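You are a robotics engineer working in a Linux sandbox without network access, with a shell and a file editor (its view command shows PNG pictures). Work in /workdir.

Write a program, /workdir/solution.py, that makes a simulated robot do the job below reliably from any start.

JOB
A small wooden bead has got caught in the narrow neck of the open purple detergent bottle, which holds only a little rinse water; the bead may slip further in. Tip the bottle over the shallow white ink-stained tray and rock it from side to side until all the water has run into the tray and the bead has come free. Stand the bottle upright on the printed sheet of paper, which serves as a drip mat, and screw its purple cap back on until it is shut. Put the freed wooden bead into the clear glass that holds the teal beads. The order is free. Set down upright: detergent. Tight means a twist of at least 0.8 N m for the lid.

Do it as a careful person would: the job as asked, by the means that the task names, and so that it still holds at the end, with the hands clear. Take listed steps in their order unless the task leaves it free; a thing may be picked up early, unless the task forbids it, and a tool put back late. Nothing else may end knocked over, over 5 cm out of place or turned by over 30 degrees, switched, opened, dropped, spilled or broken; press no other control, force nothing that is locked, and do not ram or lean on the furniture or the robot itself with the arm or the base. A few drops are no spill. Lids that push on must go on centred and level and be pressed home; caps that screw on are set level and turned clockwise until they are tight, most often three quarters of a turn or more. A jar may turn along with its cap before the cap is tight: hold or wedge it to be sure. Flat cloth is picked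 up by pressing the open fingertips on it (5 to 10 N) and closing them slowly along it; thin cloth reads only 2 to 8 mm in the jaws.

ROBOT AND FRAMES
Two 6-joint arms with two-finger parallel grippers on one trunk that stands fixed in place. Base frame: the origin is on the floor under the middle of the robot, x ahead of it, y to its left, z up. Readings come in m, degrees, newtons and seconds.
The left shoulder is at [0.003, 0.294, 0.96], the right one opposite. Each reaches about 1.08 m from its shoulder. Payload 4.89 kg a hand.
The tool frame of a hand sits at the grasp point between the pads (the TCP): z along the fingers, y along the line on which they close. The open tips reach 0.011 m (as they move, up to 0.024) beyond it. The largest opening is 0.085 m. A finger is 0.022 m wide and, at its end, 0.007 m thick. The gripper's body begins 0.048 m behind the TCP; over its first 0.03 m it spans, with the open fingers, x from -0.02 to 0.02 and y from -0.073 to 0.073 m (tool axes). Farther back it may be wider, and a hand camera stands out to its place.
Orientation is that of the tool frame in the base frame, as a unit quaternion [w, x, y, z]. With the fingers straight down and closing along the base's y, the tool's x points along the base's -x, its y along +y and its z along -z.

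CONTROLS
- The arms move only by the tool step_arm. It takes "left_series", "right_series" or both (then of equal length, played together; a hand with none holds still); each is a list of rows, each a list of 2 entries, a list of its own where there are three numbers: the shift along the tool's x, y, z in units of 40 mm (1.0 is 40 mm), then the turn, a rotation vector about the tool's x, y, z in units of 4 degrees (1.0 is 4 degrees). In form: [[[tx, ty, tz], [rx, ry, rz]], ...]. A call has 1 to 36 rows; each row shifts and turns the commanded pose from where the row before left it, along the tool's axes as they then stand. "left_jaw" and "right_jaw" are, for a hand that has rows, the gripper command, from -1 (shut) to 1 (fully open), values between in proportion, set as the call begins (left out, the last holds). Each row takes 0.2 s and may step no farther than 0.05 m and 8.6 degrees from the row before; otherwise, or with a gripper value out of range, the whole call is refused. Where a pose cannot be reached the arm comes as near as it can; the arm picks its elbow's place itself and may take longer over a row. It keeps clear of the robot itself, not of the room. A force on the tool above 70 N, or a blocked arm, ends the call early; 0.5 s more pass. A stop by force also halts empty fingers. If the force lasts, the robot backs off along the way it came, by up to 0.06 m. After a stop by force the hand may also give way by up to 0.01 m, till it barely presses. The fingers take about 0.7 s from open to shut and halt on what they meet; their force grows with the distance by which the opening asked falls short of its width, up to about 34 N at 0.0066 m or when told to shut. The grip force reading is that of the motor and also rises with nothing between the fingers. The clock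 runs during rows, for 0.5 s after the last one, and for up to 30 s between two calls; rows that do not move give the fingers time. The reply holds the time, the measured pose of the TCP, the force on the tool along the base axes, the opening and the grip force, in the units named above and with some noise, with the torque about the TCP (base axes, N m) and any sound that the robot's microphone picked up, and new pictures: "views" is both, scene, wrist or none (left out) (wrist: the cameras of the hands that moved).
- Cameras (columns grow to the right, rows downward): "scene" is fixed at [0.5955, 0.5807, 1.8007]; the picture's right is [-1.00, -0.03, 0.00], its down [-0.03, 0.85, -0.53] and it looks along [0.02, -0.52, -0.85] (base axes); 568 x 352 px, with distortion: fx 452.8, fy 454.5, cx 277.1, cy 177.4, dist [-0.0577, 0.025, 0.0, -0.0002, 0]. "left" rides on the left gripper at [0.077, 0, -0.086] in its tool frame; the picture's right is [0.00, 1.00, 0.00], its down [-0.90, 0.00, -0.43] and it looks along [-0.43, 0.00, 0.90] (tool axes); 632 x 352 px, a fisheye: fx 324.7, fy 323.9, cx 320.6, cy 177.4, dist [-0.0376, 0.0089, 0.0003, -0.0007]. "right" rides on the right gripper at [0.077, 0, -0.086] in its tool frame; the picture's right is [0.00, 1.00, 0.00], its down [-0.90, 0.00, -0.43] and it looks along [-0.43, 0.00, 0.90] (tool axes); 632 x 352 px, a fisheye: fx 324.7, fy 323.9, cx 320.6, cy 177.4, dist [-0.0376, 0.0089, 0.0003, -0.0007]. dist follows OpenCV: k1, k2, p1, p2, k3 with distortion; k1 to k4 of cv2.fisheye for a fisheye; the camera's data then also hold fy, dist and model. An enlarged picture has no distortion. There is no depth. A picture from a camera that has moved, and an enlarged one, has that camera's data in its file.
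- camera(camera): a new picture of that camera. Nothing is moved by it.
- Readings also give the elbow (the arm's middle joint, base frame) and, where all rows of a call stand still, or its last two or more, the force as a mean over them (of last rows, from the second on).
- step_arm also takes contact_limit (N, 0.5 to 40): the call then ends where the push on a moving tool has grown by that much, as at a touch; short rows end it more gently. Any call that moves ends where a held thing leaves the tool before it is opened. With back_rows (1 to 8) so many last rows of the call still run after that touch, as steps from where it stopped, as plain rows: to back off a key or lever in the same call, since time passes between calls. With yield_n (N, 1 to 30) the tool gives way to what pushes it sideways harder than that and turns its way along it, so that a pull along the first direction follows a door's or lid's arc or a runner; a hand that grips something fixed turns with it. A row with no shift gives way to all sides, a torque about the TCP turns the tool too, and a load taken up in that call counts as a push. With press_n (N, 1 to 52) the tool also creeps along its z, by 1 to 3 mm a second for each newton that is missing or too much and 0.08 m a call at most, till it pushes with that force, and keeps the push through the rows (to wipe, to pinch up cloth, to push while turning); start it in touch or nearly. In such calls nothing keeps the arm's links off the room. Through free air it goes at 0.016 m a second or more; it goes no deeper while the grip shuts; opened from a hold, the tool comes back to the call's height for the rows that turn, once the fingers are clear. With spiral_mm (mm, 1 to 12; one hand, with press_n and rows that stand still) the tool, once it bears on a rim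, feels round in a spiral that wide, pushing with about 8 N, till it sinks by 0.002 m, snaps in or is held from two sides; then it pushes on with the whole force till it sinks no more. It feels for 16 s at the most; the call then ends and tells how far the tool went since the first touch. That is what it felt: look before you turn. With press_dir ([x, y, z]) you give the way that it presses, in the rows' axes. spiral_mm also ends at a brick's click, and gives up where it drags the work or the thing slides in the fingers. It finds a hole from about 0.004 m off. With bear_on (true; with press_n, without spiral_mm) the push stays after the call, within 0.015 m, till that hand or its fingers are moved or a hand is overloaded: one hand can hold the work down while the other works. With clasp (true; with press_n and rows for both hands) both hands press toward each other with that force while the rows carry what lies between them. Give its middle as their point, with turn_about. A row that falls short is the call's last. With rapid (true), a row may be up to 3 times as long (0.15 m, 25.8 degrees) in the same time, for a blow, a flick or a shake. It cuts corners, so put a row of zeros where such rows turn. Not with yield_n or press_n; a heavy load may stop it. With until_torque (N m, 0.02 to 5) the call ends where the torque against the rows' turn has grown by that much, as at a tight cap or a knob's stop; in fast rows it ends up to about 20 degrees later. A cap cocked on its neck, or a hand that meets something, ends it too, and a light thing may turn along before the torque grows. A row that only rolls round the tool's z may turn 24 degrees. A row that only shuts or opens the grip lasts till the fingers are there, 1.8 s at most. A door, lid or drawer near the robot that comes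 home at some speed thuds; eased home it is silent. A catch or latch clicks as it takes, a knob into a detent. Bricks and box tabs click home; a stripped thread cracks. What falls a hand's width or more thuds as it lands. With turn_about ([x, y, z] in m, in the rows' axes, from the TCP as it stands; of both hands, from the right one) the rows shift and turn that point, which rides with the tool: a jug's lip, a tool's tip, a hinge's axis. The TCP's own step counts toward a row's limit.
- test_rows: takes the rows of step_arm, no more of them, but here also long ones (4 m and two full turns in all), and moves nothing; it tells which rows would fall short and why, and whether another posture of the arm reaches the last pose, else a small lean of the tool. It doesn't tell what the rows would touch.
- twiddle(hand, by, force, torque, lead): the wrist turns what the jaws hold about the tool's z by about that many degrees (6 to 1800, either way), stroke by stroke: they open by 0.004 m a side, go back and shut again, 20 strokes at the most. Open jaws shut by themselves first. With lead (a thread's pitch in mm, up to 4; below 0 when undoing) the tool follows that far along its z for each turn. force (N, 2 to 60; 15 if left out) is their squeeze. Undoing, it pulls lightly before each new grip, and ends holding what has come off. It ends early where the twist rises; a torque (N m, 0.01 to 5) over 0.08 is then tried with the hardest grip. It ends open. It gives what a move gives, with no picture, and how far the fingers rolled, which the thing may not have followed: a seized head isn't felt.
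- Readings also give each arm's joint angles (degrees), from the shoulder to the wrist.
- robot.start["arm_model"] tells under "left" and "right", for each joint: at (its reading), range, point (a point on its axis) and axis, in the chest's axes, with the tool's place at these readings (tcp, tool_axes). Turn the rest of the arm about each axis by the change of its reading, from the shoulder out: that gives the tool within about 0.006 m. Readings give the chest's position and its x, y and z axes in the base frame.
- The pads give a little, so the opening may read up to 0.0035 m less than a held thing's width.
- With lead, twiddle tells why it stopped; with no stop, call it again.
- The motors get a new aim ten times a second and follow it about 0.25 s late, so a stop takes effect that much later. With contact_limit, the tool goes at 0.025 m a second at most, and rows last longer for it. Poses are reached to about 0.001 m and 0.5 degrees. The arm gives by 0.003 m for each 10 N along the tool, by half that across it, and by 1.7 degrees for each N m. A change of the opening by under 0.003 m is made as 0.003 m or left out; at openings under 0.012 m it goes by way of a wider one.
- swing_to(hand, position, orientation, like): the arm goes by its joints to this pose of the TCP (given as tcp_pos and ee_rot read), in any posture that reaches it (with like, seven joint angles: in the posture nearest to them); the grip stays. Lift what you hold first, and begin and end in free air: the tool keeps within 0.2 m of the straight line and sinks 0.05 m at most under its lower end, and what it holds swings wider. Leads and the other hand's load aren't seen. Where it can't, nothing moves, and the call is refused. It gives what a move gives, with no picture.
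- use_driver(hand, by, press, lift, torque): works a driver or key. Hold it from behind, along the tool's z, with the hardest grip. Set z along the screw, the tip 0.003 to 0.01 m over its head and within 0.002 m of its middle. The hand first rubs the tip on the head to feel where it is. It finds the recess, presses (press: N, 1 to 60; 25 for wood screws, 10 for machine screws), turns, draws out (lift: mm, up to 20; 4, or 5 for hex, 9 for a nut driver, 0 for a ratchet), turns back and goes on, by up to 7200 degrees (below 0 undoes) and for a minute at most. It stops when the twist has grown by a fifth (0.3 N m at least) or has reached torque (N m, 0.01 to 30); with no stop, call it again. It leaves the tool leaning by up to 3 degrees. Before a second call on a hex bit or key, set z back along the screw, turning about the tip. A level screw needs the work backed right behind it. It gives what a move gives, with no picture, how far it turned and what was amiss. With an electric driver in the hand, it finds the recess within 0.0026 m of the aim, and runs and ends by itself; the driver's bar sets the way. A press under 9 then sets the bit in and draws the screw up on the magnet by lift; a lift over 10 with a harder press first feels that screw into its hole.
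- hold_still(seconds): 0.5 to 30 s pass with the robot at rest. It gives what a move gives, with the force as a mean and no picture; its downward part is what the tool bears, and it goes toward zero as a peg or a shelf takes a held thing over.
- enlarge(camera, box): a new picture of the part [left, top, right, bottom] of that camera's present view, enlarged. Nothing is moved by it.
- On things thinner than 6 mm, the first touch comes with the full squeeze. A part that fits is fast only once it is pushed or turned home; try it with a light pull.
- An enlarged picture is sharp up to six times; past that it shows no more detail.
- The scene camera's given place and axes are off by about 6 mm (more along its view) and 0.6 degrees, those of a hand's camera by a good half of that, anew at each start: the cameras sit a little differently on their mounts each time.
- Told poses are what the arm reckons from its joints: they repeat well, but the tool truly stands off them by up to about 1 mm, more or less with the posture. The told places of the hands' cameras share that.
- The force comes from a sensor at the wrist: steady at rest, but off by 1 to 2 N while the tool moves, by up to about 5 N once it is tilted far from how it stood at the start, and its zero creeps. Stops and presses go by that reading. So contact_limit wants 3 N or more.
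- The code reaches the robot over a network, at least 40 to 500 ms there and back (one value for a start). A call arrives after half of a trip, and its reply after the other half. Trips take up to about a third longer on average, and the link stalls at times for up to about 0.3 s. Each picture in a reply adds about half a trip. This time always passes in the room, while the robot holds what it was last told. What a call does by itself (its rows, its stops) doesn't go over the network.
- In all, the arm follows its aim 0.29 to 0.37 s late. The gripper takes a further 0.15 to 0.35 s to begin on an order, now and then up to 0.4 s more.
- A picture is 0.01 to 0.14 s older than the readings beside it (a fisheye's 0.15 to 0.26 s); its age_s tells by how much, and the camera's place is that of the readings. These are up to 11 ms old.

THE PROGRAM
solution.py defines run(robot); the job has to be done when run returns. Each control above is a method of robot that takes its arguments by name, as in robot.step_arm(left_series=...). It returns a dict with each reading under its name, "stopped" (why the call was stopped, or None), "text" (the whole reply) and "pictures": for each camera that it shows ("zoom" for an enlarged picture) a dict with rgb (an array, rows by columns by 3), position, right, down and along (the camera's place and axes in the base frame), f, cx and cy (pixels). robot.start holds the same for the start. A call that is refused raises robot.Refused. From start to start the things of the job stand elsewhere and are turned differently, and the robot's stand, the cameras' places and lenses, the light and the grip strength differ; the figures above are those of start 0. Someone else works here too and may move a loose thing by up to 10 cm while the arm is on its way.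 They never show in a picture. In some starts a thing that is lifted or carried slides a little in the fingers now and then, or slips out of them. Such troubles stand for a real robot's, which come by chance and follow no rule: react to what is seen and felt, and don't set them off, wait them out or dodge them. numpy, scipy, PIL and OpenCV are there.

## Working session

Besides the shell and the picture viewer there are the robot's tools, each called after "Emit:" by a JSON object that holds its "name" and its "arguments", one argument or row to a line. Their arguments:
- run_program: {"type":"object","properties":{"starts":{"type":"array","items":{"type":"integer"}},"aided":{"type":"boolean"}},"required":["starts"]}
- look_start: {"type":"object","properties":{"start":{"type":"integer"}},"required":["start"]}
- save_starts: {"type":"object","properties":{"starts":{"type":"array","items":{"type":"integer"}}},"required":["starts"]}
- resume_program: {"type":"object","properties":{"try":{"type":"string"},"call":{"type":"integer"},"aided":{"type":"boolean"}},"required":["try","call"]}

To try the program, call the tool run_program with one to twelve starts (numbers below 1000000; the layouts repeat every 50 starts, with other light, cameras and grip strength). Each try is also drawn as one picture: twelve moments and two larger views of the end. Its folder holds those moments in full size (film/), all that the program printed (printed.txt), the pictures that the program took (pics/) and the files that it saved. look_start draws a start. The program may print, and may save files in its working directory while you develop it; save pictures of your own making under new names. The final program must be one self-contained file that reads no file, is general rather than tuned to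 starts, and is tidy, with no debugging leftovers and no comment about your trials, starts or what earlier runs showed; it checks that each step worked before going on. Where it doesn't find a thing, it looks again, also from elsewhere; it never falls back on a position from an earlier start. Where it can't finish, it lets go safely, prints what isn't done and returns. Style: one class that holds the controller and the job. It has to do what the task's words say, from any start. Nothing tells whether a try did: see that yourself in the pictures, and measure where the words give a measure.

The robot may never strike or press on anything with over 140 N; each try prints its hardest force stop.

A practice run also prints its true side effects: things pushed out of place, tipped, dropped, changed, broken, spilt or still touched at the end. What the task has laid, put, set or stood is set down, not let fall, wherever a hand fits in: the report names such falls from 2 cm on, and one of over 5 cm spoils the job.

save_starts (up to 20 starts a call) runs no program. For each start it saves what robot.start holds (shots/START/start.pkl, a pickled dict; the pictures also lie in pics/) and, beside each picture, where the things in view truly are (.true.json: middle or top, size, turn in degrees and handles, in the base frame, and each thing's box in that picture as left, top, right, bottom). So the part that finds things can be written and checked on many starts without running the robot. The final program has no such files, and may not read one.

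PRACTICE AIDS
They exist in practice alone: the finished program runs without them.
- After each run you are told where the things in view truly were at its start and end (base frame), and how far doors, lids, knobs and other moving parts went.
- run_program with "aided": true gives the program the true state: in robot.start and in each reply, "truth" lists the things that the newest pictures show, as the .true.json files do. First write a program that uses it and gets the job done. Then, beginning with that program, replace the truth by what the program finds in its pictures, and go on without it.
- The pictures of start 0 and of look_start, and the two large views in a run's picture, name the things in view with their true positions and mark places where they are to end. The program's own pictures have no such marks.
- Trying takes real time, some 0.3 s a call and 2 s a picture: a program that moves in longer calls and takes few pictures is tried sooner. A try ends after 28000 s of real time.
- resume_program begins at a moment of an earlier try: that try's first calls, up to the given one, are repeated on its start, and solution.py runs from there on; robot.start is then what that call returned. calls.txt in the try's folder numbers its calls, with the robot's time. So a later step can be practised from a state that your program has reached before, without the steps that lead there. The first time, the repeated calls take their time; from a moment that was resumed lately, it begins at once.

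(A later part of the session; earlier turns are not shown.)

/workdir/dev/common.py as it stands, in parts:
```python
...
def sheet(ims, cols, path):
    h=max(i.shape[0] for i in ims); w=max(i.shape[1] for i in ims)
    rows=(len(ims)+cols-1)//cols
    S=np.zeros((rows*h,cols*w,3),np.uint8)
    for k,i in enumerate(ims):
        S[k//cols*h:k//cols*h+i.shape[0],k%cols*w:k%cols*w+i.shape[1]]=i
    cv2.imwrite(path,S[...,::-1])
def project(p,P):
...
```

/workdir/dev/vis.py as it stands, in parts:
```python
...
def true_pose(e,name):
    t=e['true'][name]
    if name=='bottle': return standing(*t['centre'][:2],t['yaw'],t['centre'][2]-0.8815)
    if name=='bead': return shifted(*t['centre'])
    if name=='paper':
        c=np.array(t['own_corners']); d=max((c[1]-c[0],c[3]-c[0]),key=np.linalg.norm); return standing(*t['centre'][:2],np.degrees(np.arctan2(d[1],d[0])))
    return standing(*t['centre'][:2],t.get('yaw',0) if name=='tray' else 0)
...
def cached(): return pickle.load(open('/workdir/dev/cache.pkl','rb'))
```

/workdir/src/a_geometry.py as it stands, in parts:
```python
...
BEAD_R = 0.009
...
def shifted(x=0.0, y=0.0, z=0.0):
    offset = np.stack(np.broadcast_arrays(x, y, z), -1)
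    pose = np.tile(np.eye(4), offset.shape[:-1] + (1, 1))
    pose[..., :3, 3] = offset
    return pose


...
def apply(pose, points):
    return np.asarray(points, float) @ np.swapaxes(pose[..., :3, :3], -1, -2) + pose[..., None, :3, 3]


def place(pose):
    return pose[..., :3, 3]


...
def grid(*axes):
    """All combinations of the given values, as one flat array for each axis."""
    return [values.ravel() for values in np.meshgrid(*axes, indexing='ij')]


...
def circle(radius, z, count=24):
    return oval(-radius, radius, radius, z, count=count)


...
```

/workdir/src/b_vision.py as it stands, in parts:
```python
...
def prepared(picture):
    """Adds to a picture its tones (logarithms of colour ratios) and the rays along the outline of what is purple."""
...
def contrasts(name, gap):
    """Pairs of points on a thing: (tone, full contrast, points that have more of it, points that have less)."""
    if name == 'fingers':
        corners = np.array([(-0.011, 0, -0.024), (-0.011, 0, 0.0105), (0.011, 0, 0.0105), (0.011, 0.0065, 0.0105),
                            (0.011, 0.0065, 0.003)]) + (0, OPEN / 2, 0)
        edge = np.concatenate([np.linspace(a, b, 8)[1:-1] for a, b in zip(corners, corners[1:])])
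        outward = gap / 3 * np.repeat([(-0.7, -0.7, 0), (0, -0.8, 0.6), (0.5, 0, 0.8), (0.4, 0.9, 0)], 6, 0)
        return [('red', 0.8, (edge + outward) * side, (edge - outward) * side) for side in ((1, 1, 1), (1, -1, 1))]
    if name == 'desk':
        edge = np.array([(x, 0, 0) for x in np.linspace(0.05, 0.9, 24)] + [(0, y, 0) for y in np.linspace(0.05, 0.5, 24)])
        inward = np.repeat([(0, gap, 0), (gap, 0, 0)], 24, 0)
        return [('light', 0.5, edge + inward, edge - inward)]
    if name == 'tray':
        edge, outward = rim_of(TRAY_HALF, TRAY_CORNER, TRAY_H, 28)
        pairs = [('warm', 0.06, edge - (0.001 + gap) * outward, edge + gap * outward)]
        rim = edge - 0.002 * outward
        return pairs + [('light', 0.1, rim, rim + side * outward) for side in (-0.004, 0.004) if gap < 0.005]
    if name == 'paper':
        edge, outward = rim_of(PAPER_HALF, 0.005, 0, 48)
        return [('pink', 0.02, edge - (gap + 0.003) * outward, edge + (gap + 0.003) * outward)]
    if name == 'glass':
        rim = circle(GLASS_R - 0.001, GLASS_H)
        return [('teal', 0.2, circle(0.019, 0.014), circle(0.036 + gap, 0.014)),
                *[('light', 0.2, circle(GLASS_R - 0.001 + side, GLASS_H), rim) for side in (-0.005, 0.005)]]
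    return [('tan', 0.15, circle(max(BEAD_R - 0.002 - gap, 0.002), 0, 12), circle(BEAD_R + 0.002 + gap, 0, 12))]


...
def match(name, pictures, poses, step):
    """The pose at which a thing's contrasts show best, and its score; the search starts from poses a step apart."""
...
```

```bash
cd /workdir; cat src/e_job.py
```

```text
    # ------------------------------------------------------------ handling the bottle

    def reach_for(self, hand, name, grip, standoff=STANDOFF, slack=0.012):
        """Goes to stand off a grip on a thing and looks again; tells whether the thing is still there."""
        planned = self.at[name] @ grip
        self.go_to_any(hand, (planned @ shifted(z=-standoff))[None])
        self.find(name, hand, OTHER[hand])
        shift, turn = steps_of(np.array([planned, self.at[name] @ grip]))
        return np.linalg.norm(shift) < slack and np.linalg.norm(turn) < 10

    def close_on(self, hand, name, grip, width):
        """Moves in from the standoff and grips; tells whether the fingers hold something of that width."""
        goal = self.at[name] @ grip
        back = goal @ shifted(z=place(np.linalg.inv(goal) @ self.tool(hand))[2])
        if not self.follow(hand, [back, goal @ shifted(z=-0.03)], 0.4) and not self.follow(
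                hand, [goal], 0.15, contact_limit=8):
            self.set_jaws(hand, 0)
            if abs(self.opening(hand) - width) < 0.006:
                self.held[hand] = (name, np.linalg.inv(self.at.pop(name)) @ self.tool(hand))
                return True
            self.set_jaws(hand, OPEN)
        self.move(hand, [back], 0.4)
        return False

    def held_pose(self, hand):
        return self.tool(hand) @ np.linalg.inv(self.held[hand][1])

    def let_go(self, hand, opening=OPEN, standoff=STANDOFF):
        """Opens the fingers and draws them back."""
        name, pose = self.held[hand][0], self.held_pose(hand)
        self.set_jaws(hand, opening)
        self.held[hand] = None
        self.at[name] = standing(*place(pose)[:2], yaw_of(pose))
        self.move(hand, [self.tool(hand) @ shifted(z=-standoff)], 0.4)

    def lift_bottle(self, hand):
        pose = self.held_pose(hand)
        self.move(hand, [standing(*place(pose)[:2], yaw_of(pose), CARRY_LIFT) @ self.held[hand][1]], 0.15)

    def set_bottle_down(self, hand):
        if not self.touch_down(hand, place(self.held_pose(hand))[2] - DESK_Z + 0.015):
            raise RuntimeError('the bottle did not meet the desk')
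        self.let_go(hand)

    def plan_turn(self):
        """A grip on the neck for the left hand, and a pose to carry the bottle to where the right can take it."""
        bottle = self.at['bottle']
        heading, pitch, roll = grid(np.arange(0, 360, 15), (35, 55, 70), (0, 180))
        grips = shifted(z=RIM_Z + 0.008) @ pointing(heading, pitch) @ turned('z', roll)
        able = self.approach_room('left', bottle @ grips, 'bottle') > 0.02
        grips, pitch = grips[able], pitch[able]
        spots, room = self.bottle_spots()
        turn = wrapped(yaw_of(spots) - yaw_of(bottle))
        cost = (6 * np.linalg.norm(place(spots) - place(bottle), axis=1) + np.abs(turn) / 150
                + np.abs(joints_for('right', spots @ HANDLE_GRIP)[:, 4] + 90) / 100 + 40 * np.maximum(0.05 - room, 0))
        cost = cost[:, None] + np.abs(pitch - 55) / 40
        for share in np.linspace(0, 1, 5):
            on_way = standing(*(place(bottle) + share * (place(spots) - place(bottle))).T[:2],
                              yaw_of(bottle) + share * turn, CARRY_LIFT)
            joints = joints_for('left', on_way[:, None] @ grips)
            cost[~(allowed(joints) & (joints[..., 2] > 18 + 12 * share))] = np.inf
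        lifted = shifted(z=CARRY_LIFT)
        for index in np.argsort(cost, axis=None)[:200]:
            spot, grip = np.unravel_index(index, cost.shape)
            if np.isfinite(cost[spot, grip]) and self.approach_room(
                    'left', (spots[spot] @ grips[grip])[None], 'bottle', things={'bottle': spots[spot]}) > 0.02:
                if self.carry_route('left', grips[grip], lifted @ bottle, lifted @ spots[spot],
                                    opening=NECK_WIDTH) is not None:
                    return grips[grip], spots[spot]
        raise RuntimeError("no way to bring the bottle's handle into reach")

    def turn_bottle(self):
        self.park('right')
        grip, spot = self.plan_turn()
        self.set_jaws('left', OPEN)
        if self.reach_for('left', 'bottle', grip) and self.close_on('left', 'bottle', grip, NECK_WIDTH):
            self.lift_bottle('left')
            path = self.carry_route('left', self.held['left'][1], self.held_pose('left'), shifted(z=CARRY_LIFT) @ spot)
            if path is not None:
                self.move('left', path, 0.5)
            self.set_bottle_down('left')

    def take_handle(self):
        """The right hand takes the standing bottle by its handle, while the left camera looks on."""
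        for _ in range(8):
            grip = self.at['bottle'] @ HANDLE_GRIP
            if self.approach_room('right', grip[None], 'bottle', other=()) < 0.015:
                self.turn_bottle()
                continue
            way = joints_for('right', grip @ shifted(z=np.array([0, -STANDOFF])))
            self.view_from('left', place(self.at['bottle'] @ shifted(z=0.15)), 0.36, 'bottle', 70,
                           np.concatenate([way, [self.joints('right')]]))
            self.set_jaws('right', OPEN)
            if self.reach_for('right', 'bottle', HANDLE_GRIP) and self.close_on(
                    'right', 'bottle', HANDLE_GRIP, HANDLE_WIDTH):
                return
        raise RuntimeError('could not take the bottle by its handle')

    # ------------------------------------------------------------ emptying the bottle

    def pour_poses(self, way, roll, swing=0.0):
        """Tool poses with the bottle rolled over by roll, swung about its spout, and the spout over the tray."""
        heading, side, pitch, heights = way
        roll, swing = np.broadcast_arrays(roll, swing)
        bottle = (turned('z', heading + 180 + swing) @ turned('y', -np.interp(roll, (0, 70, 115, 155), (0, pitch, pitch, 10)))
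                  @ turned('x', side * roll) @ shifted(z=-SPOUT_Z))
        spout = place(self.at['tray'])[:2] - np.interp(roll, (105, 140), (0.015, 0))[:, None] * bottle[:, :2, 2]
        return shifted(*spout.T, DESK_Z + np.interp(roll, ROLLS, heights)) @ bottle @ self.held['right'][1]

    def lowest_way(self, heading, side, pitch):
        """Adds to a way of pouring the least height of the spout at each roll."""
        skin = apply(np.linalg.inv(self.held['right'][1]), SKINS['bottle'])
        balls = np.concatenate([LINK_BALLS[3], finger_balls(HANDLE_WIDTH), np.pad(skin, ((0, 0), (0, 1)))])
        heights = np.zeros(len(ROLLS))
        for swing in (0, -ROCK_SWING, ROCK_SWING):
            rocked = swing * (ROLLS > BEAD_ROLL - 6)
            centres = apply(self.pour_poses((heading, side, pitch, 0 * ROLLS), ROLLS, rocked), balls[:, :3])
            for name in ('desk', 'furniture', 'tray', 'glass', 'cap'):
                margin = 0.016 if name in ('desk', 'tray') else 0.02
                lift = lift_over(BLOCKS[name], apply(np.linalg.inv(self.at[name]), centres), balls[:, 3] + margin)
                heights = np.maximum(heights, lift.max(1))
        for index in range(len(ROLLS) - 2, -1, -1):
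            heights[index] = max(heights[index], heights[index + 1] - 0.012)
        for index in range(1, len(ROLLS)):
            heights[index] = max(heights[index], heights[index - 1] - 0.03)
        return heading, side, pitch, heights + np.interp(ROLLS, (50, 90), (0.02, 0))

    def plan_pour(self):
        """The way to pour (heading of the tool, side to roll to, pitch, heights), and the path that leads there."""
        options = []
        for heading, side, pitch in zip(*grid(np.arange(-30, 120, 10), (-1, 1), (3, 12, 25, 40))):
            if not allowed(joints_for('right', self.pour_poses((heading, side, pitch, 0 * ROLLS + 0.08), ROLLS[15:]))).all():
                continue
            way = self.lowest_way(heading, side, pitch)
            rocked = self.pour_poses(way, *grid((BEAD_ROLL, POUR_ROLL - 10), (-ROCK_SWING, ROCK_SWING)))
            room = min(self.room_along('right', self.pour_poses(way, ROLLS), other=()).min(),
                       self.room('right', rocked, other=()).min())
            if room > 0.012:
                lengthwise = abs(np.sin(np.radians(heading - yaw_of(self.at['tray']))))
                options.append((np.interp((103, 103, 135, 150), ROLLS, way[3]).mean() - 0.008 * lengthwise, len(options), way))
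        for _, _, way in sorted(options)[:12]:
            start = self.pour_poses(way, [0.0])[0] @ np.linalg.inv(self.held['right'][1])
            path = self.carry_route('right', self.held['right'][1], self.held_pose('right'), start, other=())
            if path is not None:
                return way, path
        raise RuntimeError('no room to tip the bottle over the tray')

    def tip(self, way, first, last, pace):
        self.move('right', self.pour_poses(way, np.linspace(first, last, 24)), pace)

    def weight(self):
        w = [-self.call('hold_still', seconds=1.0)['right_mean force'][2] for _ in range(2)]
        print('weight', round(self.now['t']), w)

    def pour(self):
        way, path = self.plan_pour()
        poses = np.concatenate([path[::8], self.pour_poses(way, np.linspace(0, POUR_ROLL, 6))])
        self.view_from('left', place(self.at['tray']), 0.42, 'tray', 60, joints_for('right', poses),
                       joints_for('right', self.pour_poses(way, (70, BEAD_ROLL))))
        self.move('right', path, 0.5)
        self.tip(way, 0, 70, 0.6)
        self.find('tray', 'left', 'right')
        self.tip(way, 70, 90, 0.4)
        self.tip(way, 90, BEAD_ROLL, 0.2)
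        wave = np.sin(np.linspace(0, 4 * np.pi, 49))
        self.move('right', self.pour_poses(way, BEAD_ROLL, ROCK_SWING * wave), 0.5)
        self.find('tray', 'left', 'right')
        self.tip(way, BEAD_ROLL, POUR_ROLL, 0.2)
        swell = (1 - np.cos(np.linspace(0, 4 * np.pi, 49))) / 2
        self.move('right', self.pour_poses(way, POUR_ROLL - 25 * swell, ROCK_SWING * wave), 0.7)
        self.tip(way, POUR_ROLL, 0, 0.8)
        self.find('bottle', 'left', 'right')

    # ------------------------------------------------------------ capping

    def cap_grips(self):
        return shifted(z=CAP_GRIP_Z) @ pointing(np.arange(0, 360, 15), 90)

    def stand_for_capping(self):
        """Stands the bottle where the left hand can work on it from above and can still get at the cap."""
        spots, room = self.bottle_spots()
        here = self.held_pose('right')
        bend = joints_for('left', spots @ shifted(z=SPOUT_Z + 0.06) @ pointing(0, 90))[:, 2]
        cost = (2 * np.linalg.norm(place(spots) - place(here), axis=1) + 40 * np.maximum(0.05 - room, 0)
                + np.abs(joints_for('right', spots @ HANDLE_GRIP)[:, 4] + 90) / 100 + np.maximum(45 - bend, 0) / 20)
        for spot in spots[bend > 25][np.argsort(cost[bend > 25])][:150]:
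            world = {'things': {'bottle': spot}, 'other': joints_for('right', spot @ HANDLE_GRIP)[None]}
            above = self.room('left', spot @ shifted(z=RIM_Z) @ self.cap_grips(), ('bottle',), OPEN, **world)
            fetch = self.approach_room('left', self.at['cap'] @ self.cap_grips(), 'cap',
                                       things={'bottle': spot}, other=())
            if np.sort(above)[2] > 0.012 and (fetch > 0.02).sum() >= 8:
                path = self.carry_route('right', self.held['right'][1], here, shifted(z=CARRY_LIFT) @ spot)
                if path is not None:
                    self.move('right', path, 0.5)
                    self.set_bottle_down('right')
                    return
        raise RuntimeError('no free place to cap the bottle')

    def take_cap(self):
        self.set_jaws('left', OPEN)
        for _ in range(6):
            self.view_from('left', place(self.at['cap']), 0.3, 'cap', 80)
            self.find('cap', 'left')
            grips = self.cap_grips()
            room = self.approach_room('left', self.at['cap'] @ grips, 'cap')
            roll = joints_for('left', self.at['cap'] @ grips)[:, 5]
            grip = grips[np.argmax(np.where(room > 0, np.minimum(room, 0.04) - np.abs(roll - self.joints('left')[5]) / 1e4, -1))]
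            if room.max() > 0.008 and self.reach_for('left', 'cap', grip) and self.close_on('left', 'cap', grip, 2 * CAP_R):
                self.move('left', [shifted(z=STANDOFF) @ self.tool('left')], 0.4)
                self.snap('left')
                return
        raise RuntimeError('could not pick up the cap')

    def over_neck(self, height, roll):
        """The left tool's pose with the cap's lower edge at height on the bottle's axis, and its last joint at roll."""
        neck = place(self.held_pose('right') @ shifted(z=RIM_Z))
        offset = place(np.linalg.inv(self.held['left'][1]))
        pose = standing(*neck[:2], 0, height) @ pointing(0, 90)
        pose = pose @ turned('z', joints_for('left', pose)[5] - roll)
        return pose @ shifted(*-offset)

    def screw_cap(self):
        self.go_to_any('left', self.over_neck(SPOUT_Z + 0.025, 165)[None])
        self.find('bottle', 'left')
        self.move('left', [self.over_neck(SPOUT_Z + 0.006, 165)], 0.2)
        self.touch_down('left', 0.05)
        if place(self.held_pose('left'))[2] - DESK_Z > RIM_Z + 0.01:
            self.play('left', [STILL] * 10, press_n=8, spiral_mm=7)
        print('cap seat', place(self.held_pose('left'))[2] - DESK_Z, self.now['left_force'], self.now['right_force'])
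        for _ in range(4):
            count = int((self.joints('left')[5] + 165) / 10)
            stopped = self.play('left', [[[0, 0, 0], [0, 0, 2.5]]] * count, press_n=8, until_torque=0.3) if count else None
            while stopped and self.joints('left')[5] > -168 and self.now['left_moment'][2] < 1.0:
                self.play('left', [[[0, 0, 0], [0, 0, 0.75]], STILL])
            if self.now['left_moment'][2] >= 1.0:
                print('tight', self.joints('left')[5], self.now['left_moment'][2])
                self.let_go('left', standoff=0.06)
                del self.at['cap']
                return
            self.set_jaws('left', OPEN)
            self.move('left', self.tool('left') @ turned('z', np.linspace(0, -180, 13)))
            self.set_jaws('left', 0)
        raise RuntimeError('the cap did not get tight')

    # ------------------------------------------------------------ the paper

    def stand_on_paper(self):
        self.view_from('left', place(self.at['paper']), 0.55, 'paper', 50)
        self.find('paper', 'left', 'scene', 'right')
        self.lift_bottle('right')
        x, y, yaw = grid(np.arange(-0.04, 0.05, 0.02), np.arange(-0.04, 0.05, 0.02), np.arange(140, 280, 10))
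        spots = standing(*place(self.at['paper'] @ shifted(x, y)).T[:2], yaw)
        over = np.abs(apply(np.linalg.inv(self.at['paper']) @ spots, SKINS['bottle'])[..., :2]) - PAPER_HALF
        room = self.approach_room('right', spots @ HANDLE_GRIP, 'bottle', other=())
        cost = (30 * np.hypot(x, y) + 30 * over.max((1, 2))
                + np.maximum(35 - joints_for('right', spots @ HANDLE_GRIP)[:, 2], 0) / 20)
        for spot in spots[room > 0.02][np.argsort(cost[room > 0.02])][:12]:
            path = self.carry_route('right', self.held['right'][1], self.held_pose('right'), shifted(z=CARRY_LIFT) @ spot, other=())
            if path is not None:
                self.view_from('left', place(self.at['paper']), 0.55, 'paper', 50, joints_for('right', path[::6]))
                self.move('right', path, 0.5)
                self.set_bottle_down('right')
                self.find('bottle', 'right', 'left')
                self.park('right')
                return
        raise RuntimeError('no way to the paper')

    # ------------------------------------------------------------ the bead

    def bead_grips(self):
        """Tool poses from above round the bead, and how far their fingertips stay from the tray's wall."""
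        heading, aside = grid(np.arange(0, 360, 10), (0, -0.005, 0.005))
        poses = self.at['bead'] @ pointing(heading, 90) @ shifted(aside, 0, -0.016)
        tips = [(x, y, 0.02) for x in (-0.011, 0.011) for y in (-BEAD_OPENING / 2 - 0.006, BEAD_OPENING / 2 + 0.006)]
        outside = beside(BLOCKS['tray'], apply(np.linalg.inv(self.at['tray']) @ poses, tips))[..., 0]
        in_tray = place(self.at['bead'])[2] > DESK_Z + BEAD_R + TRAY_FLOOR / 2
        return poses, (-outside if in_tray else outside).min(1) - 0.3 * np.abs(aside)

    def take_bead(self):
        self.set_jaws('left', BEAD_OPENING)
        for _ in range(6):
            self.view_from('left', place(self.at['tray']), 0.25, 'tray', 85)
            self.find('tray', 'left')
            self.find('bead')
            poses, wall = self.bead_grips()
            clear = self.approach_room('left', poses, 'tray', BEAD_OPENING, 0.05) > 0.008
            cost = 400 * np.maximum(0.014 - wall[clear], 0)
            grip = np.linalg.inv(self.at['bead']) @ poses[clear][self.go_to_any('left', poses[clear] @ shifted(z=-0.05), cost)]
            self.find('bead', 'left')
            goal = self.at['bead'] @ grip
            self.move('left', [goal @ shifted(z=-0.05), goal @ shifted(z=-0.014)], 0.3)
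            self.touch_down('left', 0.025, 3)
            short = place(self.tool('left'))[2] - (place(self.at['bead'])[2] - BEAD_R + FINGER_REACH)
            self.move('left', [shifted(z=0.004 if short < 0.002 else 0.0013) @ self.tool('left')], 0.2)
            self.set_jaws('left', 0)
            print('bead wall', wall[clear].max().round(4), 'short', short.round(4), 'width', self.opening('left'))
            if self.opening('left') > 0.008 and short > 0.005:
                inward = unit((place(self.at['tray']) - place(self.at['bead'])) * (1, 1, 0))
                self.follow('left', [shifted(*0.03 * inward + (0, 0, 0.001)) @ self.tool('left')], 0.1)
            elif self.opening('left') > 0.012:
                self.held['left'] = ('bead', np.linalg.inv(self.at['bead']) @ self.tool('left'))
                self.move('left', [shifted(z=0.04) @ self.tool('left')], 0.3)
                return
            self.set_jaws('left', BEAD_OPENING)
            self.move('left', [shifted(z=0.05) @ self.tool('left')], 0.3)
        raise RuntimeError('could not pick up the bead')

    def move_bead(self):
        self.take_bead()
        self.find('glass', 'right')
        poses = self.at['glass'] @ shifted(z=GLASS_H + 0.05) @ pointing(np.arange(0, 360, 15), 90)
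        good = np.minimum(self.room('left', poses), self.room('left', poses @ shifted(z=0.07), ('glass',))) > 0.015
        self.go_to_any('left', poses[good])
        self.find('glass', 'left')
        pose = self.tool('left')
        pose[:2, 3] = place(self.at['glass'])[:2]
        self.move('left', [pose, pose @ shifted(z=0.055)], 0.3)
        self.touch_down('left', 0.04, 3)
        self.move('left', [shifted(z=0.003) @ self.tool('left')], 0.2)
        self.let_go('left', 0.025, 0.12)
        self.find('bead', 'left')

    # ------------------------------------------------------------ the whole job

    def survey(self):
        for hand in ('right', 'left'):
            pose = SURVEY[hand]
            self.call('swing_to', hand=hand, position=place(pose).tolist(),
                      orientation=np.roll(Rotation.from_matrix(pose[:3, :3]).as_quat(), 1).tolist(),
                      like=np.insert(joints_for(hand, pose), 2, 0).tolist())
        self.find_all()

    def run(self):
        self.survey()
        self.take_handle()
        self.lift_bottle('right')
        self.pour()
        self.stand_for_capping()
        self.park('right')
        try:
            self.take_cap()
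            self.take_handle()
            self.screw_cap()
        except RuntimeError as error:
            print('FAILED', error)
            self.held['left'] = None
            self.set_jaws('left', OPEN)
            self.move('left', [shifted(z=0.05) @ self.tool('left')])
            self.find('cap', 'left', 'right')
            print(self.true['cap'])
            if not self.held['right']:
                self.take_handle()
        self.stand_on_paper()
        self.move_bead()
        self.park('left')


def run(robot):
    Job(robot).run()
```

```bash
cd /workdir/dev; cat common.py data.py vis.py cache.py; echo -------; cat fake.py; echo ------; cat ev8.py; ls ../runs
```

```text
import pickle, json, numpy as np, cv2
def load(s): return pickle.load(open(f'/workdir/shots/{s}/start.pkl','rb'))
def truth(s):
    T={}
    for c in ['left','right','scene']:
        for t in json.load(open(f'/workdir/shots/{s}/pics/000_{c}.true.json'))['things']:
            T.setdefault(t['name'],t)
    return T
def sheet(ims, cols, path):
    h=max(i.shape[0] for i in ims); w=max(i.shape[1] for i in ims)
    rows=(len(ims)+cols-1)//cols
    S=np.zeros((rows*h,cols*w,3),np.uint8)
    for k,i in enumerate(ims):
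        S[k//cols*h:k//cols*h+i.shape[0],k%cols*w:k%cols*w+i.shape[1]]=i
    cv2.imwrite(path,S[...,::-1])
def project(p,P):
    P=np.asarray(P,float); d=P-np.asarray(p['position'])
    x=d@np.asarray(p['right']); y=d@np.asarray(p['down']); z=d@np.asarray(p['along'])
    k=p.get('dist'); m=p.get('model'); fy=p.get('fy',p['f'])
    if m=='fisheye':
        r=np.hypot(x,y)+1e-12; t=np.arctan2(r,z); t2=t*t
        s=t*(1+t2*(k[0]+t2*(k[1]+t2*(k[2]+t2*k[3]))))/r
        u,v=x*s,y*s
    else:
        z=np.where(z>1e-3,z,1e-3)
        u,v=x/z,y/z
        if m=='radial':
            r2=np.minimum(u*u+v*v,2); s=1+r2*(k[0]+r2*(k[1]+r2*k[4]))
            u,v=u*s+2*k[2]*u*v+k[3]*(r2+2*u*u),v*s+k[2]*(r2+2*v*v)+2*k[3]*u*v
    return np.stack([p['cx']+p['f']*u,p['cy']+fy*v],-1)
def ortho(p,z,x0,x1,y0,y1,res):
    xs=np.arange(x1,x0,-res); ys=np.arange(y1,y0,-res)
    X,Y=np.meshgrid(xs,ys,indexing='ij')
    uv=project(p,np.stack([X,Y,np.full_like(X,z)],-1)).astype(np.float32)
    im=cv2.remap(p['rgb'],uv[...,0],uv[...,1],cv2.INTER_LINEAR)
    h,w=p['rgb'].shape[:2]
    ok=(uv[...,0]>=0)&(uv[...,0]<w-1)&(uv[...,1]>=0)&(uv[...,1]<h-1)
    return im,ok
import glob,os
def pic(path):
    p=json.load(open(path[:-4]+'.json')); p['rgb']=cv2.imread(path)[...,::-1].copy(); return p
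def runpics(run,pat='*'): return sorted(glob.glob(f'/workdir/runs/{run}*/pics/{pat}.png'))
def show(files,cols=3,out='/workdir/view/a.png',scale=1):
    ims=[]
    for f in files:
        im=cv2.imread(f)[...,::-1].copy()
        if scale!=1: im=cv2.resize(im,None,fx=scale,fy=scale,interpolation=cv2.INTER_AREA if scale<1 else cv2.INTER_CUBIC)
        cv2.putText(im,os.path.basename(f)[:-4],(5,18),0,0.6,(255,255,0),1); ims.append(im)
    sheet(ims,cols,out)
def deskview(p,z,u0=-0.05,u1=1.25,v0=0.35,v1=1.2,res=0.0025):
    U,V=np.meshgrid(np.arange(u0,u1,res),np.arange(v1,v0,-res)); r=np.sqrt(.5)
    P=np.stack([(U+V)*r,(V-U)*r,np.full_like(U,z)],-1); uv=project(p,P).astype(np.float32)
    im=cv2.remap(p['rgb'],uv[...,0],uv[...,1],cv2.INTER_LINEAR)
    return im
def shift(s): return np.array([*(np.array(truth(s%50)['paper sheet']['centre'][:2])-[1.011,-0.212]),0])
def inroom(p,s):
    p=dict(p); p['position']=np.array(p['position'])-shift(s); return p
import pickle,glob,re,numpy as np,cv2
from common import *
def logs(pat='0*'):
    out=[]
    for f in sorted(glob.glob(f'/workdir/runs/{pat}/log.pkl')):
        run=f.split('/')[-2]; out.append((run,int(run.split('start')[1]),pickle.load(open(f,'rb'))))
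    return out
def surveys():
    return [(r,n,l[0]) for r,n,l in logs() if r[:3] in('018','019','020','021')]
from data import *
src=''.join(open('/workdir/src/'+f).read() for f in ('a_geometry.py','b_vision.py'))
G={}; exec(compile(src,'sol','exec'),G); globals().update({k:v for k,v in G.items() if not k.startswith('__')})
def true_pose(e,name):
    t=e['true'][name]
    if name=='bottle': return standing(*t['centre'][:2],t['yaw'],t['centre'][2]-0.8815)
    if name=='bead': return shifted(*t['centre'])
    if name=='paper':
        c=np.array(t['own_corners']); d=max((c[1]-c[0],c[3]-c[0]),key=np.linalg.norm); return standing(*t['centre'][:2],np.degrees(np.arctan2(d[1],d[0])))
    return standing(*t['centre'][:2],t.get('yaw',0) if name=='tray' else 0)
def true_desk(n): return shifted(*shift(n))@standing(0.382*.7071,0.418*.7071,-45)
def tool_of(e,hand):
    p=shifted(*e['now'][hand+'_tcp_pos']); p[:3,:3]=Rotation.from_quat(np.roll(e['now'][hand+'_ee_rot'],-1)).as_matrix(); return p
def err(T,P,sym=360):
    d=(place(P)-place(T))*1000; return [d[0],d[1],(wrapped(yaw_of(P)-yaw_of(T))+sym/2)%sym-sym/2]
def pictured(e,c,cal):
    p=prepared(e['shots'][c]); T=tool_of(e,c)
    if c in cal: p['position']=place(T)+cal[c][1]@p['axes']
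    if e['now'][c+'_grip_width']>.084:
        m=np.arange(-.009,.0091,.003)
        P,s=match('fingers',[p],T@shifted(*grid(m,m,m)),.003)
        if s>cal.get(c,[.75])[0]:
            cal[c]=(s,p['axes']@(p['position']-place(P))); p['position']=place(T)+cal[c][1]@p['axes']
    return p
def entries(pat='01[89]*'):
    for r,n,l in logs(pat):
        cal={}
        for i,e in enumerate(l):
            yield n,i,e,{c:pictured(e,c,cal) for c in (e['cameras'] if i else ('left','right')) if c!='scene'}
def report(R):
    for k,v in R.items():
        v=np.array(v); print(k,len(v),'mean',v[:,1:].mean(0),'std',v[:,1:].std(0),'min score',v[:,-1].min().round(1),'worst',*v[np.argsort(-np.hypot(v[:,1],v[:,2]))[:3]])
np.set_printoptions(suppress=True,precision=1,linewidth=190,floatmode='fixed')
def cached(): return pickle.load(open('/workdir/dev/cache.pkl','rb'))
from vis import *
# corrected camera places for every logged picture
out=[]
for n,i,e,pics in entries("0[12]*"):
    e=dict(e); e['shots']={c:dict(e['shots'][c],position=p['position']) for c,p in pics.items()}
    out.append((n,i,e))
pickle.dump(out,open('cache.pkl','wb'))
-------
"""kinematic stand-in robot to test planning"""
import sys,io,contextlib,time,traceback,numpy as np
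from common import load,truth,shift
src=''.join(open('/workdir/src/'+f).read() for f in ('a_geometry.py','c_control.py','d_aided.py','e_job.py'))
G={}; exec(compile(src,'sol','exec'),G); globals().update({k:v for k,v in G.items() if not k.startswith('__')})
class Fake:
    class Refused(Exception): pass
    def __init__(s,n,rng=None):
        st=load(n); s.T={}; s.q={}; s.w={'left':.085,'right':.085}; s.t=0; s.hold={}; s.tw=0; s.calls=0; s.pics=0
        for h in s.w:
            T=shifted(*st[h+'_tcp_pos']); T[:3,:3]=Rotation.from_quat(np.roll(st[h+'_ee_rot'],-1)).as_matrix(); s.T[h]=T; s.q[h]=np.delete(st[h+'_joint angles'],2)
        t=truth(n); s.paper=t['paper sheet']
        s.P={k:standing(*t[m]['centre'][:2],t[m]['yaw']) for k,m in (('bottle','laundry detergent'),('tray','mixing tray'),('glass','bead jar'))}
        s.P['cap']=standing(*(shift(n)[:2]+(0.686,-0.021)))
        if rng is not None:
            s.P['bottle']=s.P['bottle']@turned('z',rng.uniform(0,360)); s.P['tray']=s.P['tray']@turned('z',rng.uniform(0,360))
        s.P['bead']=s.P['tray']@shifted(0.01,0.01,0.013)
        s.start=s.reply()
    def reply(s,stopped=None):
        o={'t':s.t,'stopped':stopped,'right_mean force':[0,0,0]}
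        for h in s.w:
            o[h+'_tcp_pos']=place(s.T[h]).tolist(); o[h+'_ee_rot']=np.roll(Rotation.from_matrix(s.T[h][:3,:3]).as_quat(),1).tolist()
            o[h+'_joint angles']=np.insert(s.q[h],2,0).tolist(); o[h+'_grip_width']=s.w[h]; o[h+'_force']=[0,0,0]; o[h+'_moment']=[0,0,max(0,(s.tw-265)*.06)]
        inv={v:k for k,v in Job.NAMES.items()}
        o['truth']=[s.paper]+[{'name':inv[k],'centre':place(P@shifted(z={'bottle':.1415,'cap':.02}.get(k,0))).round(4).tolist(),'yaw':float(yaw_of(P)),'tilt':0} for k,P in s.P.items()]
        return o
    def camera(s,camera): s.pics+=1; return s.reply()
    def hold_still(s,seconds): s.t+=seconds; return s.reply()
    def swing_to(s,hand,position,orientation,like):
        s.q[hand]=np.delete(like,2); assert allowed(s.q[hand]),(hand,s.q[hand]); s.T[hand]=link_frames(hand,s.q[hand])[3]; return s.reply()
    def step_arm(s,**a):
        h='left' if 'left_series' in a else 'right'; rows=a[h+'_series']; assert 1<=len(rows)<=36; s.calls+=1; s.t+=.7+.2*len(rows)
        if h+'_jaw' in a:
            s.w[h]=(a[h+'_jaw']+1)/2*.085; s.hold.pop(h,None)
            if s.w[h]==0:
                for k,l,w in (('cap',(0,0,.032),.058),('bottle',(.064,0,.157),.024),('bottle',(0,0,.258),.052),('bead',(0,0,.018),.019)):
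                    if np.linalg.norm(place(s.P[k]@shifted(*l))-place(s.T[h]))<.012: s.hold[h]=(k,np.linalg.inv(s.T[h])@s.P[k]); s.w[h]=w; break
        for t,r in rows:
            assert np.linalg.norm(t)*.04<=.05 and (np.linalg.norm(r)*4<=8.6 or not any(r[:2]+t)),(t,r)
            D=shifted(*np.multiply(t,.04)); D[:3,:3]=Rotation.from_rotvec(np.multiply(r,4),degrees=True).as_matrix(); s.T[h]=s.T[h]@D
            s.q[h]=joints_for(h,s.T[h]); assert np.isfinite(s.q[h]).all() and abs(s.q[h][5])<175,('reach',h,s.q[h])
            k=s.hold.get(h,[None])[0]
            if k: s.P[k]=s.T[h]@s.hold[h][1]
            if k=='cap' and not any(t) and place(s.P[k])[2]<.995 and place(s.P[k])[2]>.9:
                s.tw+=r[2]*4
                if 'until_torque' in a and s.tw>268: return s.reply('torque')
            if 'contact_limit' in a and len(rows)>1 and rows[0]==rows[-1]:
                z=place(s.P[k])[2] if k else place(s.T[h])[2]
                if z<{'bottle':.7401,'cap':.9901,'bead':.794,None:.7666}[k]: return s.reply('touch')
        return s.reply()
if __name__=='__main__':
    rand=len(sys.argv)>3
    for n in range(int(sys.argv[1]),int(sys.argv[2])):
        f=Fake(n%40,np.random.default_rng(n) if rand else None); t0=time.time(); buf=io.StringIO(); log=[]
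        j=Job(f)
        for name in ('plan_turn','plan_pour'):
            def wrap(fn,name=name):
                def g(*a,**k):
                    r=fn(*a,**k); log.append('turn %d->%d %.2f'%(yaw_of(j.at['bottle']),yaw_of(r[1]),np.linalg.norm(place(r[1])-place(j.at['bottle']))) if name=='plan_turn' else 'pour %d %d %d '%r[0][:3]+str(np.interp((103,135,160),ROLLS,r[0][3]).round(3))); return r
                return g
            setattr(j,name,wrap(getattr(j,name)))
        try:
            with contextlib.redirect_stdout(buf): j.run()
            res='ok'
        except Exception as e:
            res='FAIL '+repr(e)+' '+'/'.join(f.name for f in traceback.extract_tb(e.__traceback__)[2:])
        print(n,res,'cpu %.1f simt %d calls %d'%(time.time()-t0,f.t,f.calls),log,flush=True)
------
from vis import *
np.set_printoptions(precision=2)
F=[];Tr=[]
for n,i,e in cached():
    if not e['shots'] or (i and e['name'] not in('tray','bead','glass')): continue
    p=[prepared(p) for p in e['shots'].values()][:1]; desk=true_desk(n); T=true_pose(e,'bead')
    poses=desk@shifted(*grid(np.arange(.015,1.15,.005),np.arange(.015,.44,.005)),.011)
    d=unit(place(poses)-p[0]['position'])@unit(place(T)-p[0]['position'])
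    P,s=match('bead',p,poses[d<np.cos(.03/np.linalg.norm(place(T)-p[0]['position']))],.005)
    F.append([s,n+i/100,*apply(np.linalg.inv(desk),[place(P)])[0,:2]])
    if place(T)[2]<.78 and e['name'] in('bead','tray'):
        P,s=match('bead',p,T@shifted(*grid(*[np.arange(-.03,.031,.005)]*2)),.005)
        Tr.append([s,n+i/100,bool(e['held']['right']),place(T)[2],np.linalg.norm(place(P)-place(T))*1000])
print('false',*np.array(sorted(F)[::-1][:8])); Tr=np.array(sorted(Tr)); print('true',*Tr[:10],sep='\n'); f=Tr[Tr[:,2]==0]; print('free',f[:,0].min(),np.sort(f[f[:,3]<.76,4]),np.sort(f[f[:,3]>.76,4]))
003_start5
004_start5
005_start5
006_start5
007_start5
008_start5
009_start5
010_start5
011_start5
012_start0
013_start5
014_start15
015_start0
016_start0
017_start0
018_start18
018_start21
018_start3
018_start7
019_start1
019_start10
019_start11
019_start12
019_start13
019_start14
019_start15
019_start2
019_start4
019_start6
019_start8
019_start9
020_start16
020_start17
020_start19
020_start20
020_start22
020_start23
020_start24
020_start25
020_start26
020_start27
020_start28
020_start29
021_start30
021_start31
021_start32
021_start33
021_start34
021_start35
021_start36
021_start37
021_start38
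021_start39
021_start50
021_start55
```

View /workdir/start0/pics/000_scene.png

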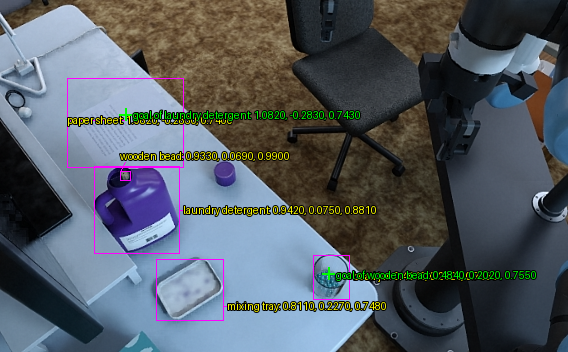

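```bash
cd /workdir/dev; python3 - <<'E'
import re
s=open('../src/b_vision.py').read()
s=s.replace("""    return [('tan', 0.15, circle(max(BEAD_R - 0.002 - gap, 0.002), 0, 12), circle(BEAD_R + 0.002 + gap, 0, 12))]""",
"""    inner, outer = circle(max(BEAD_R - 0.002 - gap, 0.002), 0, 12), circle(BEAD_R + 0.002 + gap, 0, 12)
    return [('tan', 0.2, inner, outer), ('warm', 0.3, inner, outer)]""")
open('../src/b_vision.py','w').write(s)
s=open('ev8.py').read().replace('.015,1.15','.035,1.15').replace('.015,.44','.035,.44')
open('ev8.py','w').write(s)
E
time python3 ev8.py
```

```text
false [ 0.69 12.14  0.12  0.38] [0.56 8.02 0.08 0.21] [ 0.56 12.12  0.12  0.38] [0.55 2.04 0.41 0.28] [ 0.55 12.17  0.12  0.38] [0.54 2.03 0.41 0.28] [0.52 8.15 0.31 0.40] [ 0.50 12.03  0.12  0.32]
true
[0.29 3.04 1.00 0.75 8.96]
[0.45 8.03 1.00 0.75 4.71]
[ 0.69 10.04  1.00  0.75  9.44]
[0.69 7.04 1.00 0.75 4.23]
[ 0.70 15.04  1.00  0.75  4.48]
[0.72 6.14 0.00 0.75 5.24]
[ 0.72 11.04  1.00  0.75  1.24]
[ 0.73 10.14  0.00  0.75  1.57]
[0.74 1.04 1.00 0.75 2.00]
[ 0.76 15.14  0.00  0.75  3.24]
free 0.7192734479904175 [0.56 0.56 0.56 0.79 1.11 1.11 1.11 1.24 1.24 1.24 1.24 1.24 1.24 1.57 1.57 1.76 1.76 1.76 1.76 1.76 2.00 2.00 2.00 2.00 2.00 2.22 2.29 2.78 3.24 3.33 3.38 3.51 4.48 4.58 5.12 5.24 5.56
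 6.50] [0.00 1.24 1.24 1.76 1.76 2.22 2.78 3.24 3.73 4.48 6.14 8.09]
real	0m26.066s
user	0m23.820s
sys	0m2.378s
```

```bash
cd /workdir/dev; cat > ev9.py <<'E'
from vis import *
np.set_printoptions(precision=2)
R=[]
for n,i,e in cached():
    if not e['shots'] or e['name'] not in('tray','bead') or not i or e['held']['right']: continue
    p=[prepared(p) for p in e['shots'].values()][:1]; T=true_pose(e,'bead')
    if place(T)[2]>.76: continue
    P,s=match('bead',p,T@shifted(*grid(*[np.arange(-.03,.031,.005)]*2)),.005)
    c=project(p[0],place(T)); S=6
    im=cv2.resize(cv2.getRectSubPix(p[0]['rgb'],(50,50),tuple(map(float,c))),None,fx=S,fy=S,interpolation=cv2.INTER_CUBIC)
    for Q,col in((T,(0,255,0)),(P,(255,0,0))):
        for u in project(p[0],apply(Q,circle(.009,0))): cv2.circle(im,tuple(((u-c+25)*S).astype(int).tolist()),1,col,-1)
    d=np.linalg.norm(place(P)-place(T))*1000
    cv2.putText(im,'%d.%d %.1f %.2f'%(n,i,d,s),(3,15),0,.5,(255,255,0),1)
    R.append((d,len(R),im))
sheet([r[2] for r in sorted(R)[::-1][:12]],4,'/workdir/view/a.png')
E
python3 ev9.py
```

```text
(no output)
```

View /workdir/view/a.png

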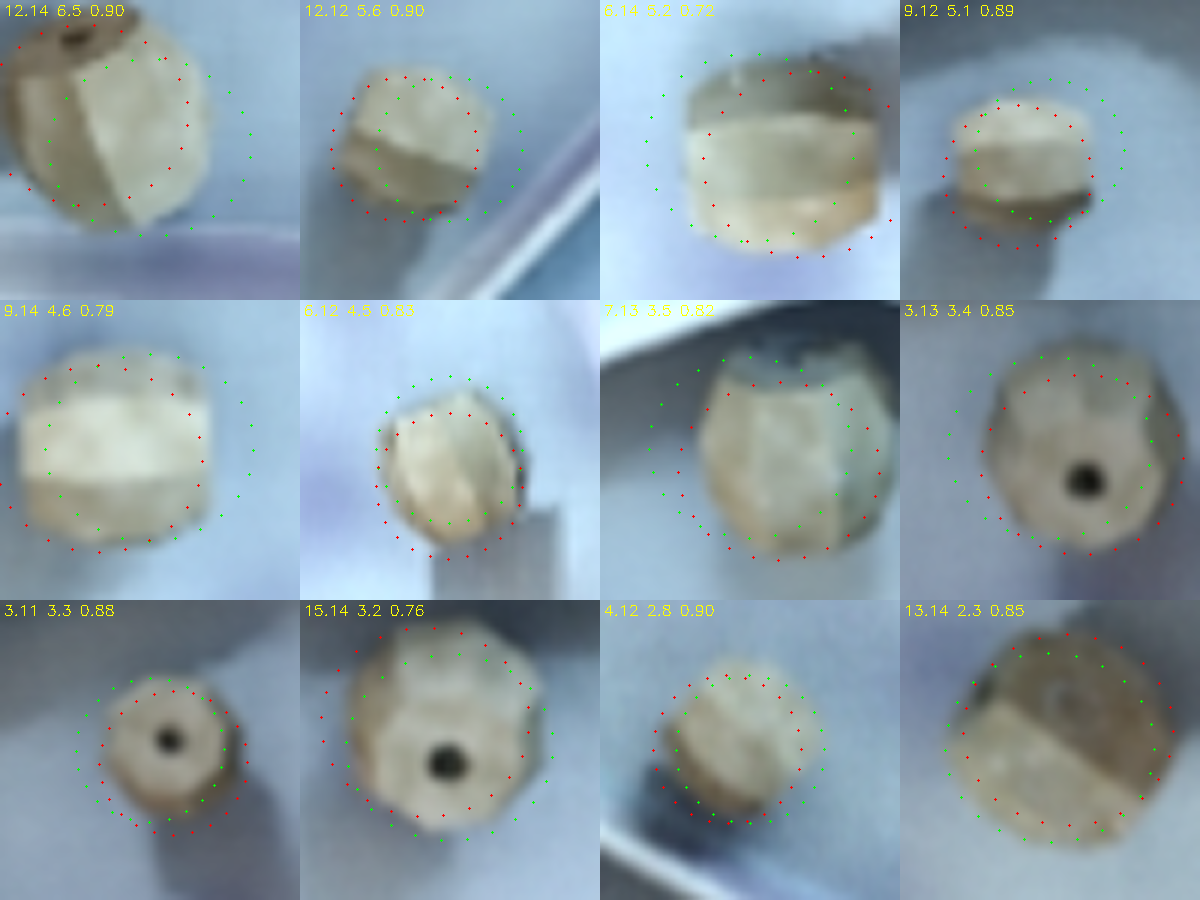

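```bash
cd /workdir/dev; sed -i "s/circle(max(BEAD_R - 0.002 - gap, 0.002), 0, 12), circle(BEAD_R + 0.002 + gap, 0, 12)/circle(max(BEAD_R - 0.0005 - gap, 0.002), 0, 16), circle(BEAD_R + 0.0005 + gap, 0, 16)/" ../src/b_vision.py; python3 ev8.py; python3 ev9.py
```

```text
false [ 0.59 12.14  0.12  0.38] [0.52 8.02 0.08 0.21] [0.45 4.03 0.31 0.16] [ 0.43 10.12  0.34  0.19] [0.43 2.04 0.41 0.27] [ 0.42 12.04  0.12  0.32] [0.42 6.04 0.35 0.24] [ 0.42 12.17  0.12  0.38]
true
[ 0.24  3.04  1.00  0.75 10.02]
[ 0.43 10.17  0.00  0.77  0.00]
[0.43 8.03 1.00 0.75 3.73]
[0.61 7.04 1.00 0.75 3.93]
[ 0.63 15.04  1.00  0.75  4.04]
[0.65 6.14 0.00 0.75 3.24]
[ 0.66 10.04  1.00  0.75  8.70]
[ 0.66 11.04  1.00  0.75  0.00]
[0.69 1.04 1.00 0.75 2.00]
[0.69 7.11 0.00 0.75 4.48]
free 0.4339239001274109 [0.00 0.56 0.56 0.56 0.56 0.56 0.79 0.79 0.79 1.11 1.11 1.11 1.11 1.11 1.11 1.24 1.24 1.24 1.24 1.24 1.57 1.57 1.67 1.67 1.76 2.00 2.00 2.29 2.48 2.78 2.78 3.24 3.38 4.01 4.34 4.48 4.48
 5.12] [0.00 0.00 0.79 1.11 1.24 1.24 1.57 2.36 2.48 3.24 5.00 6.33]
```

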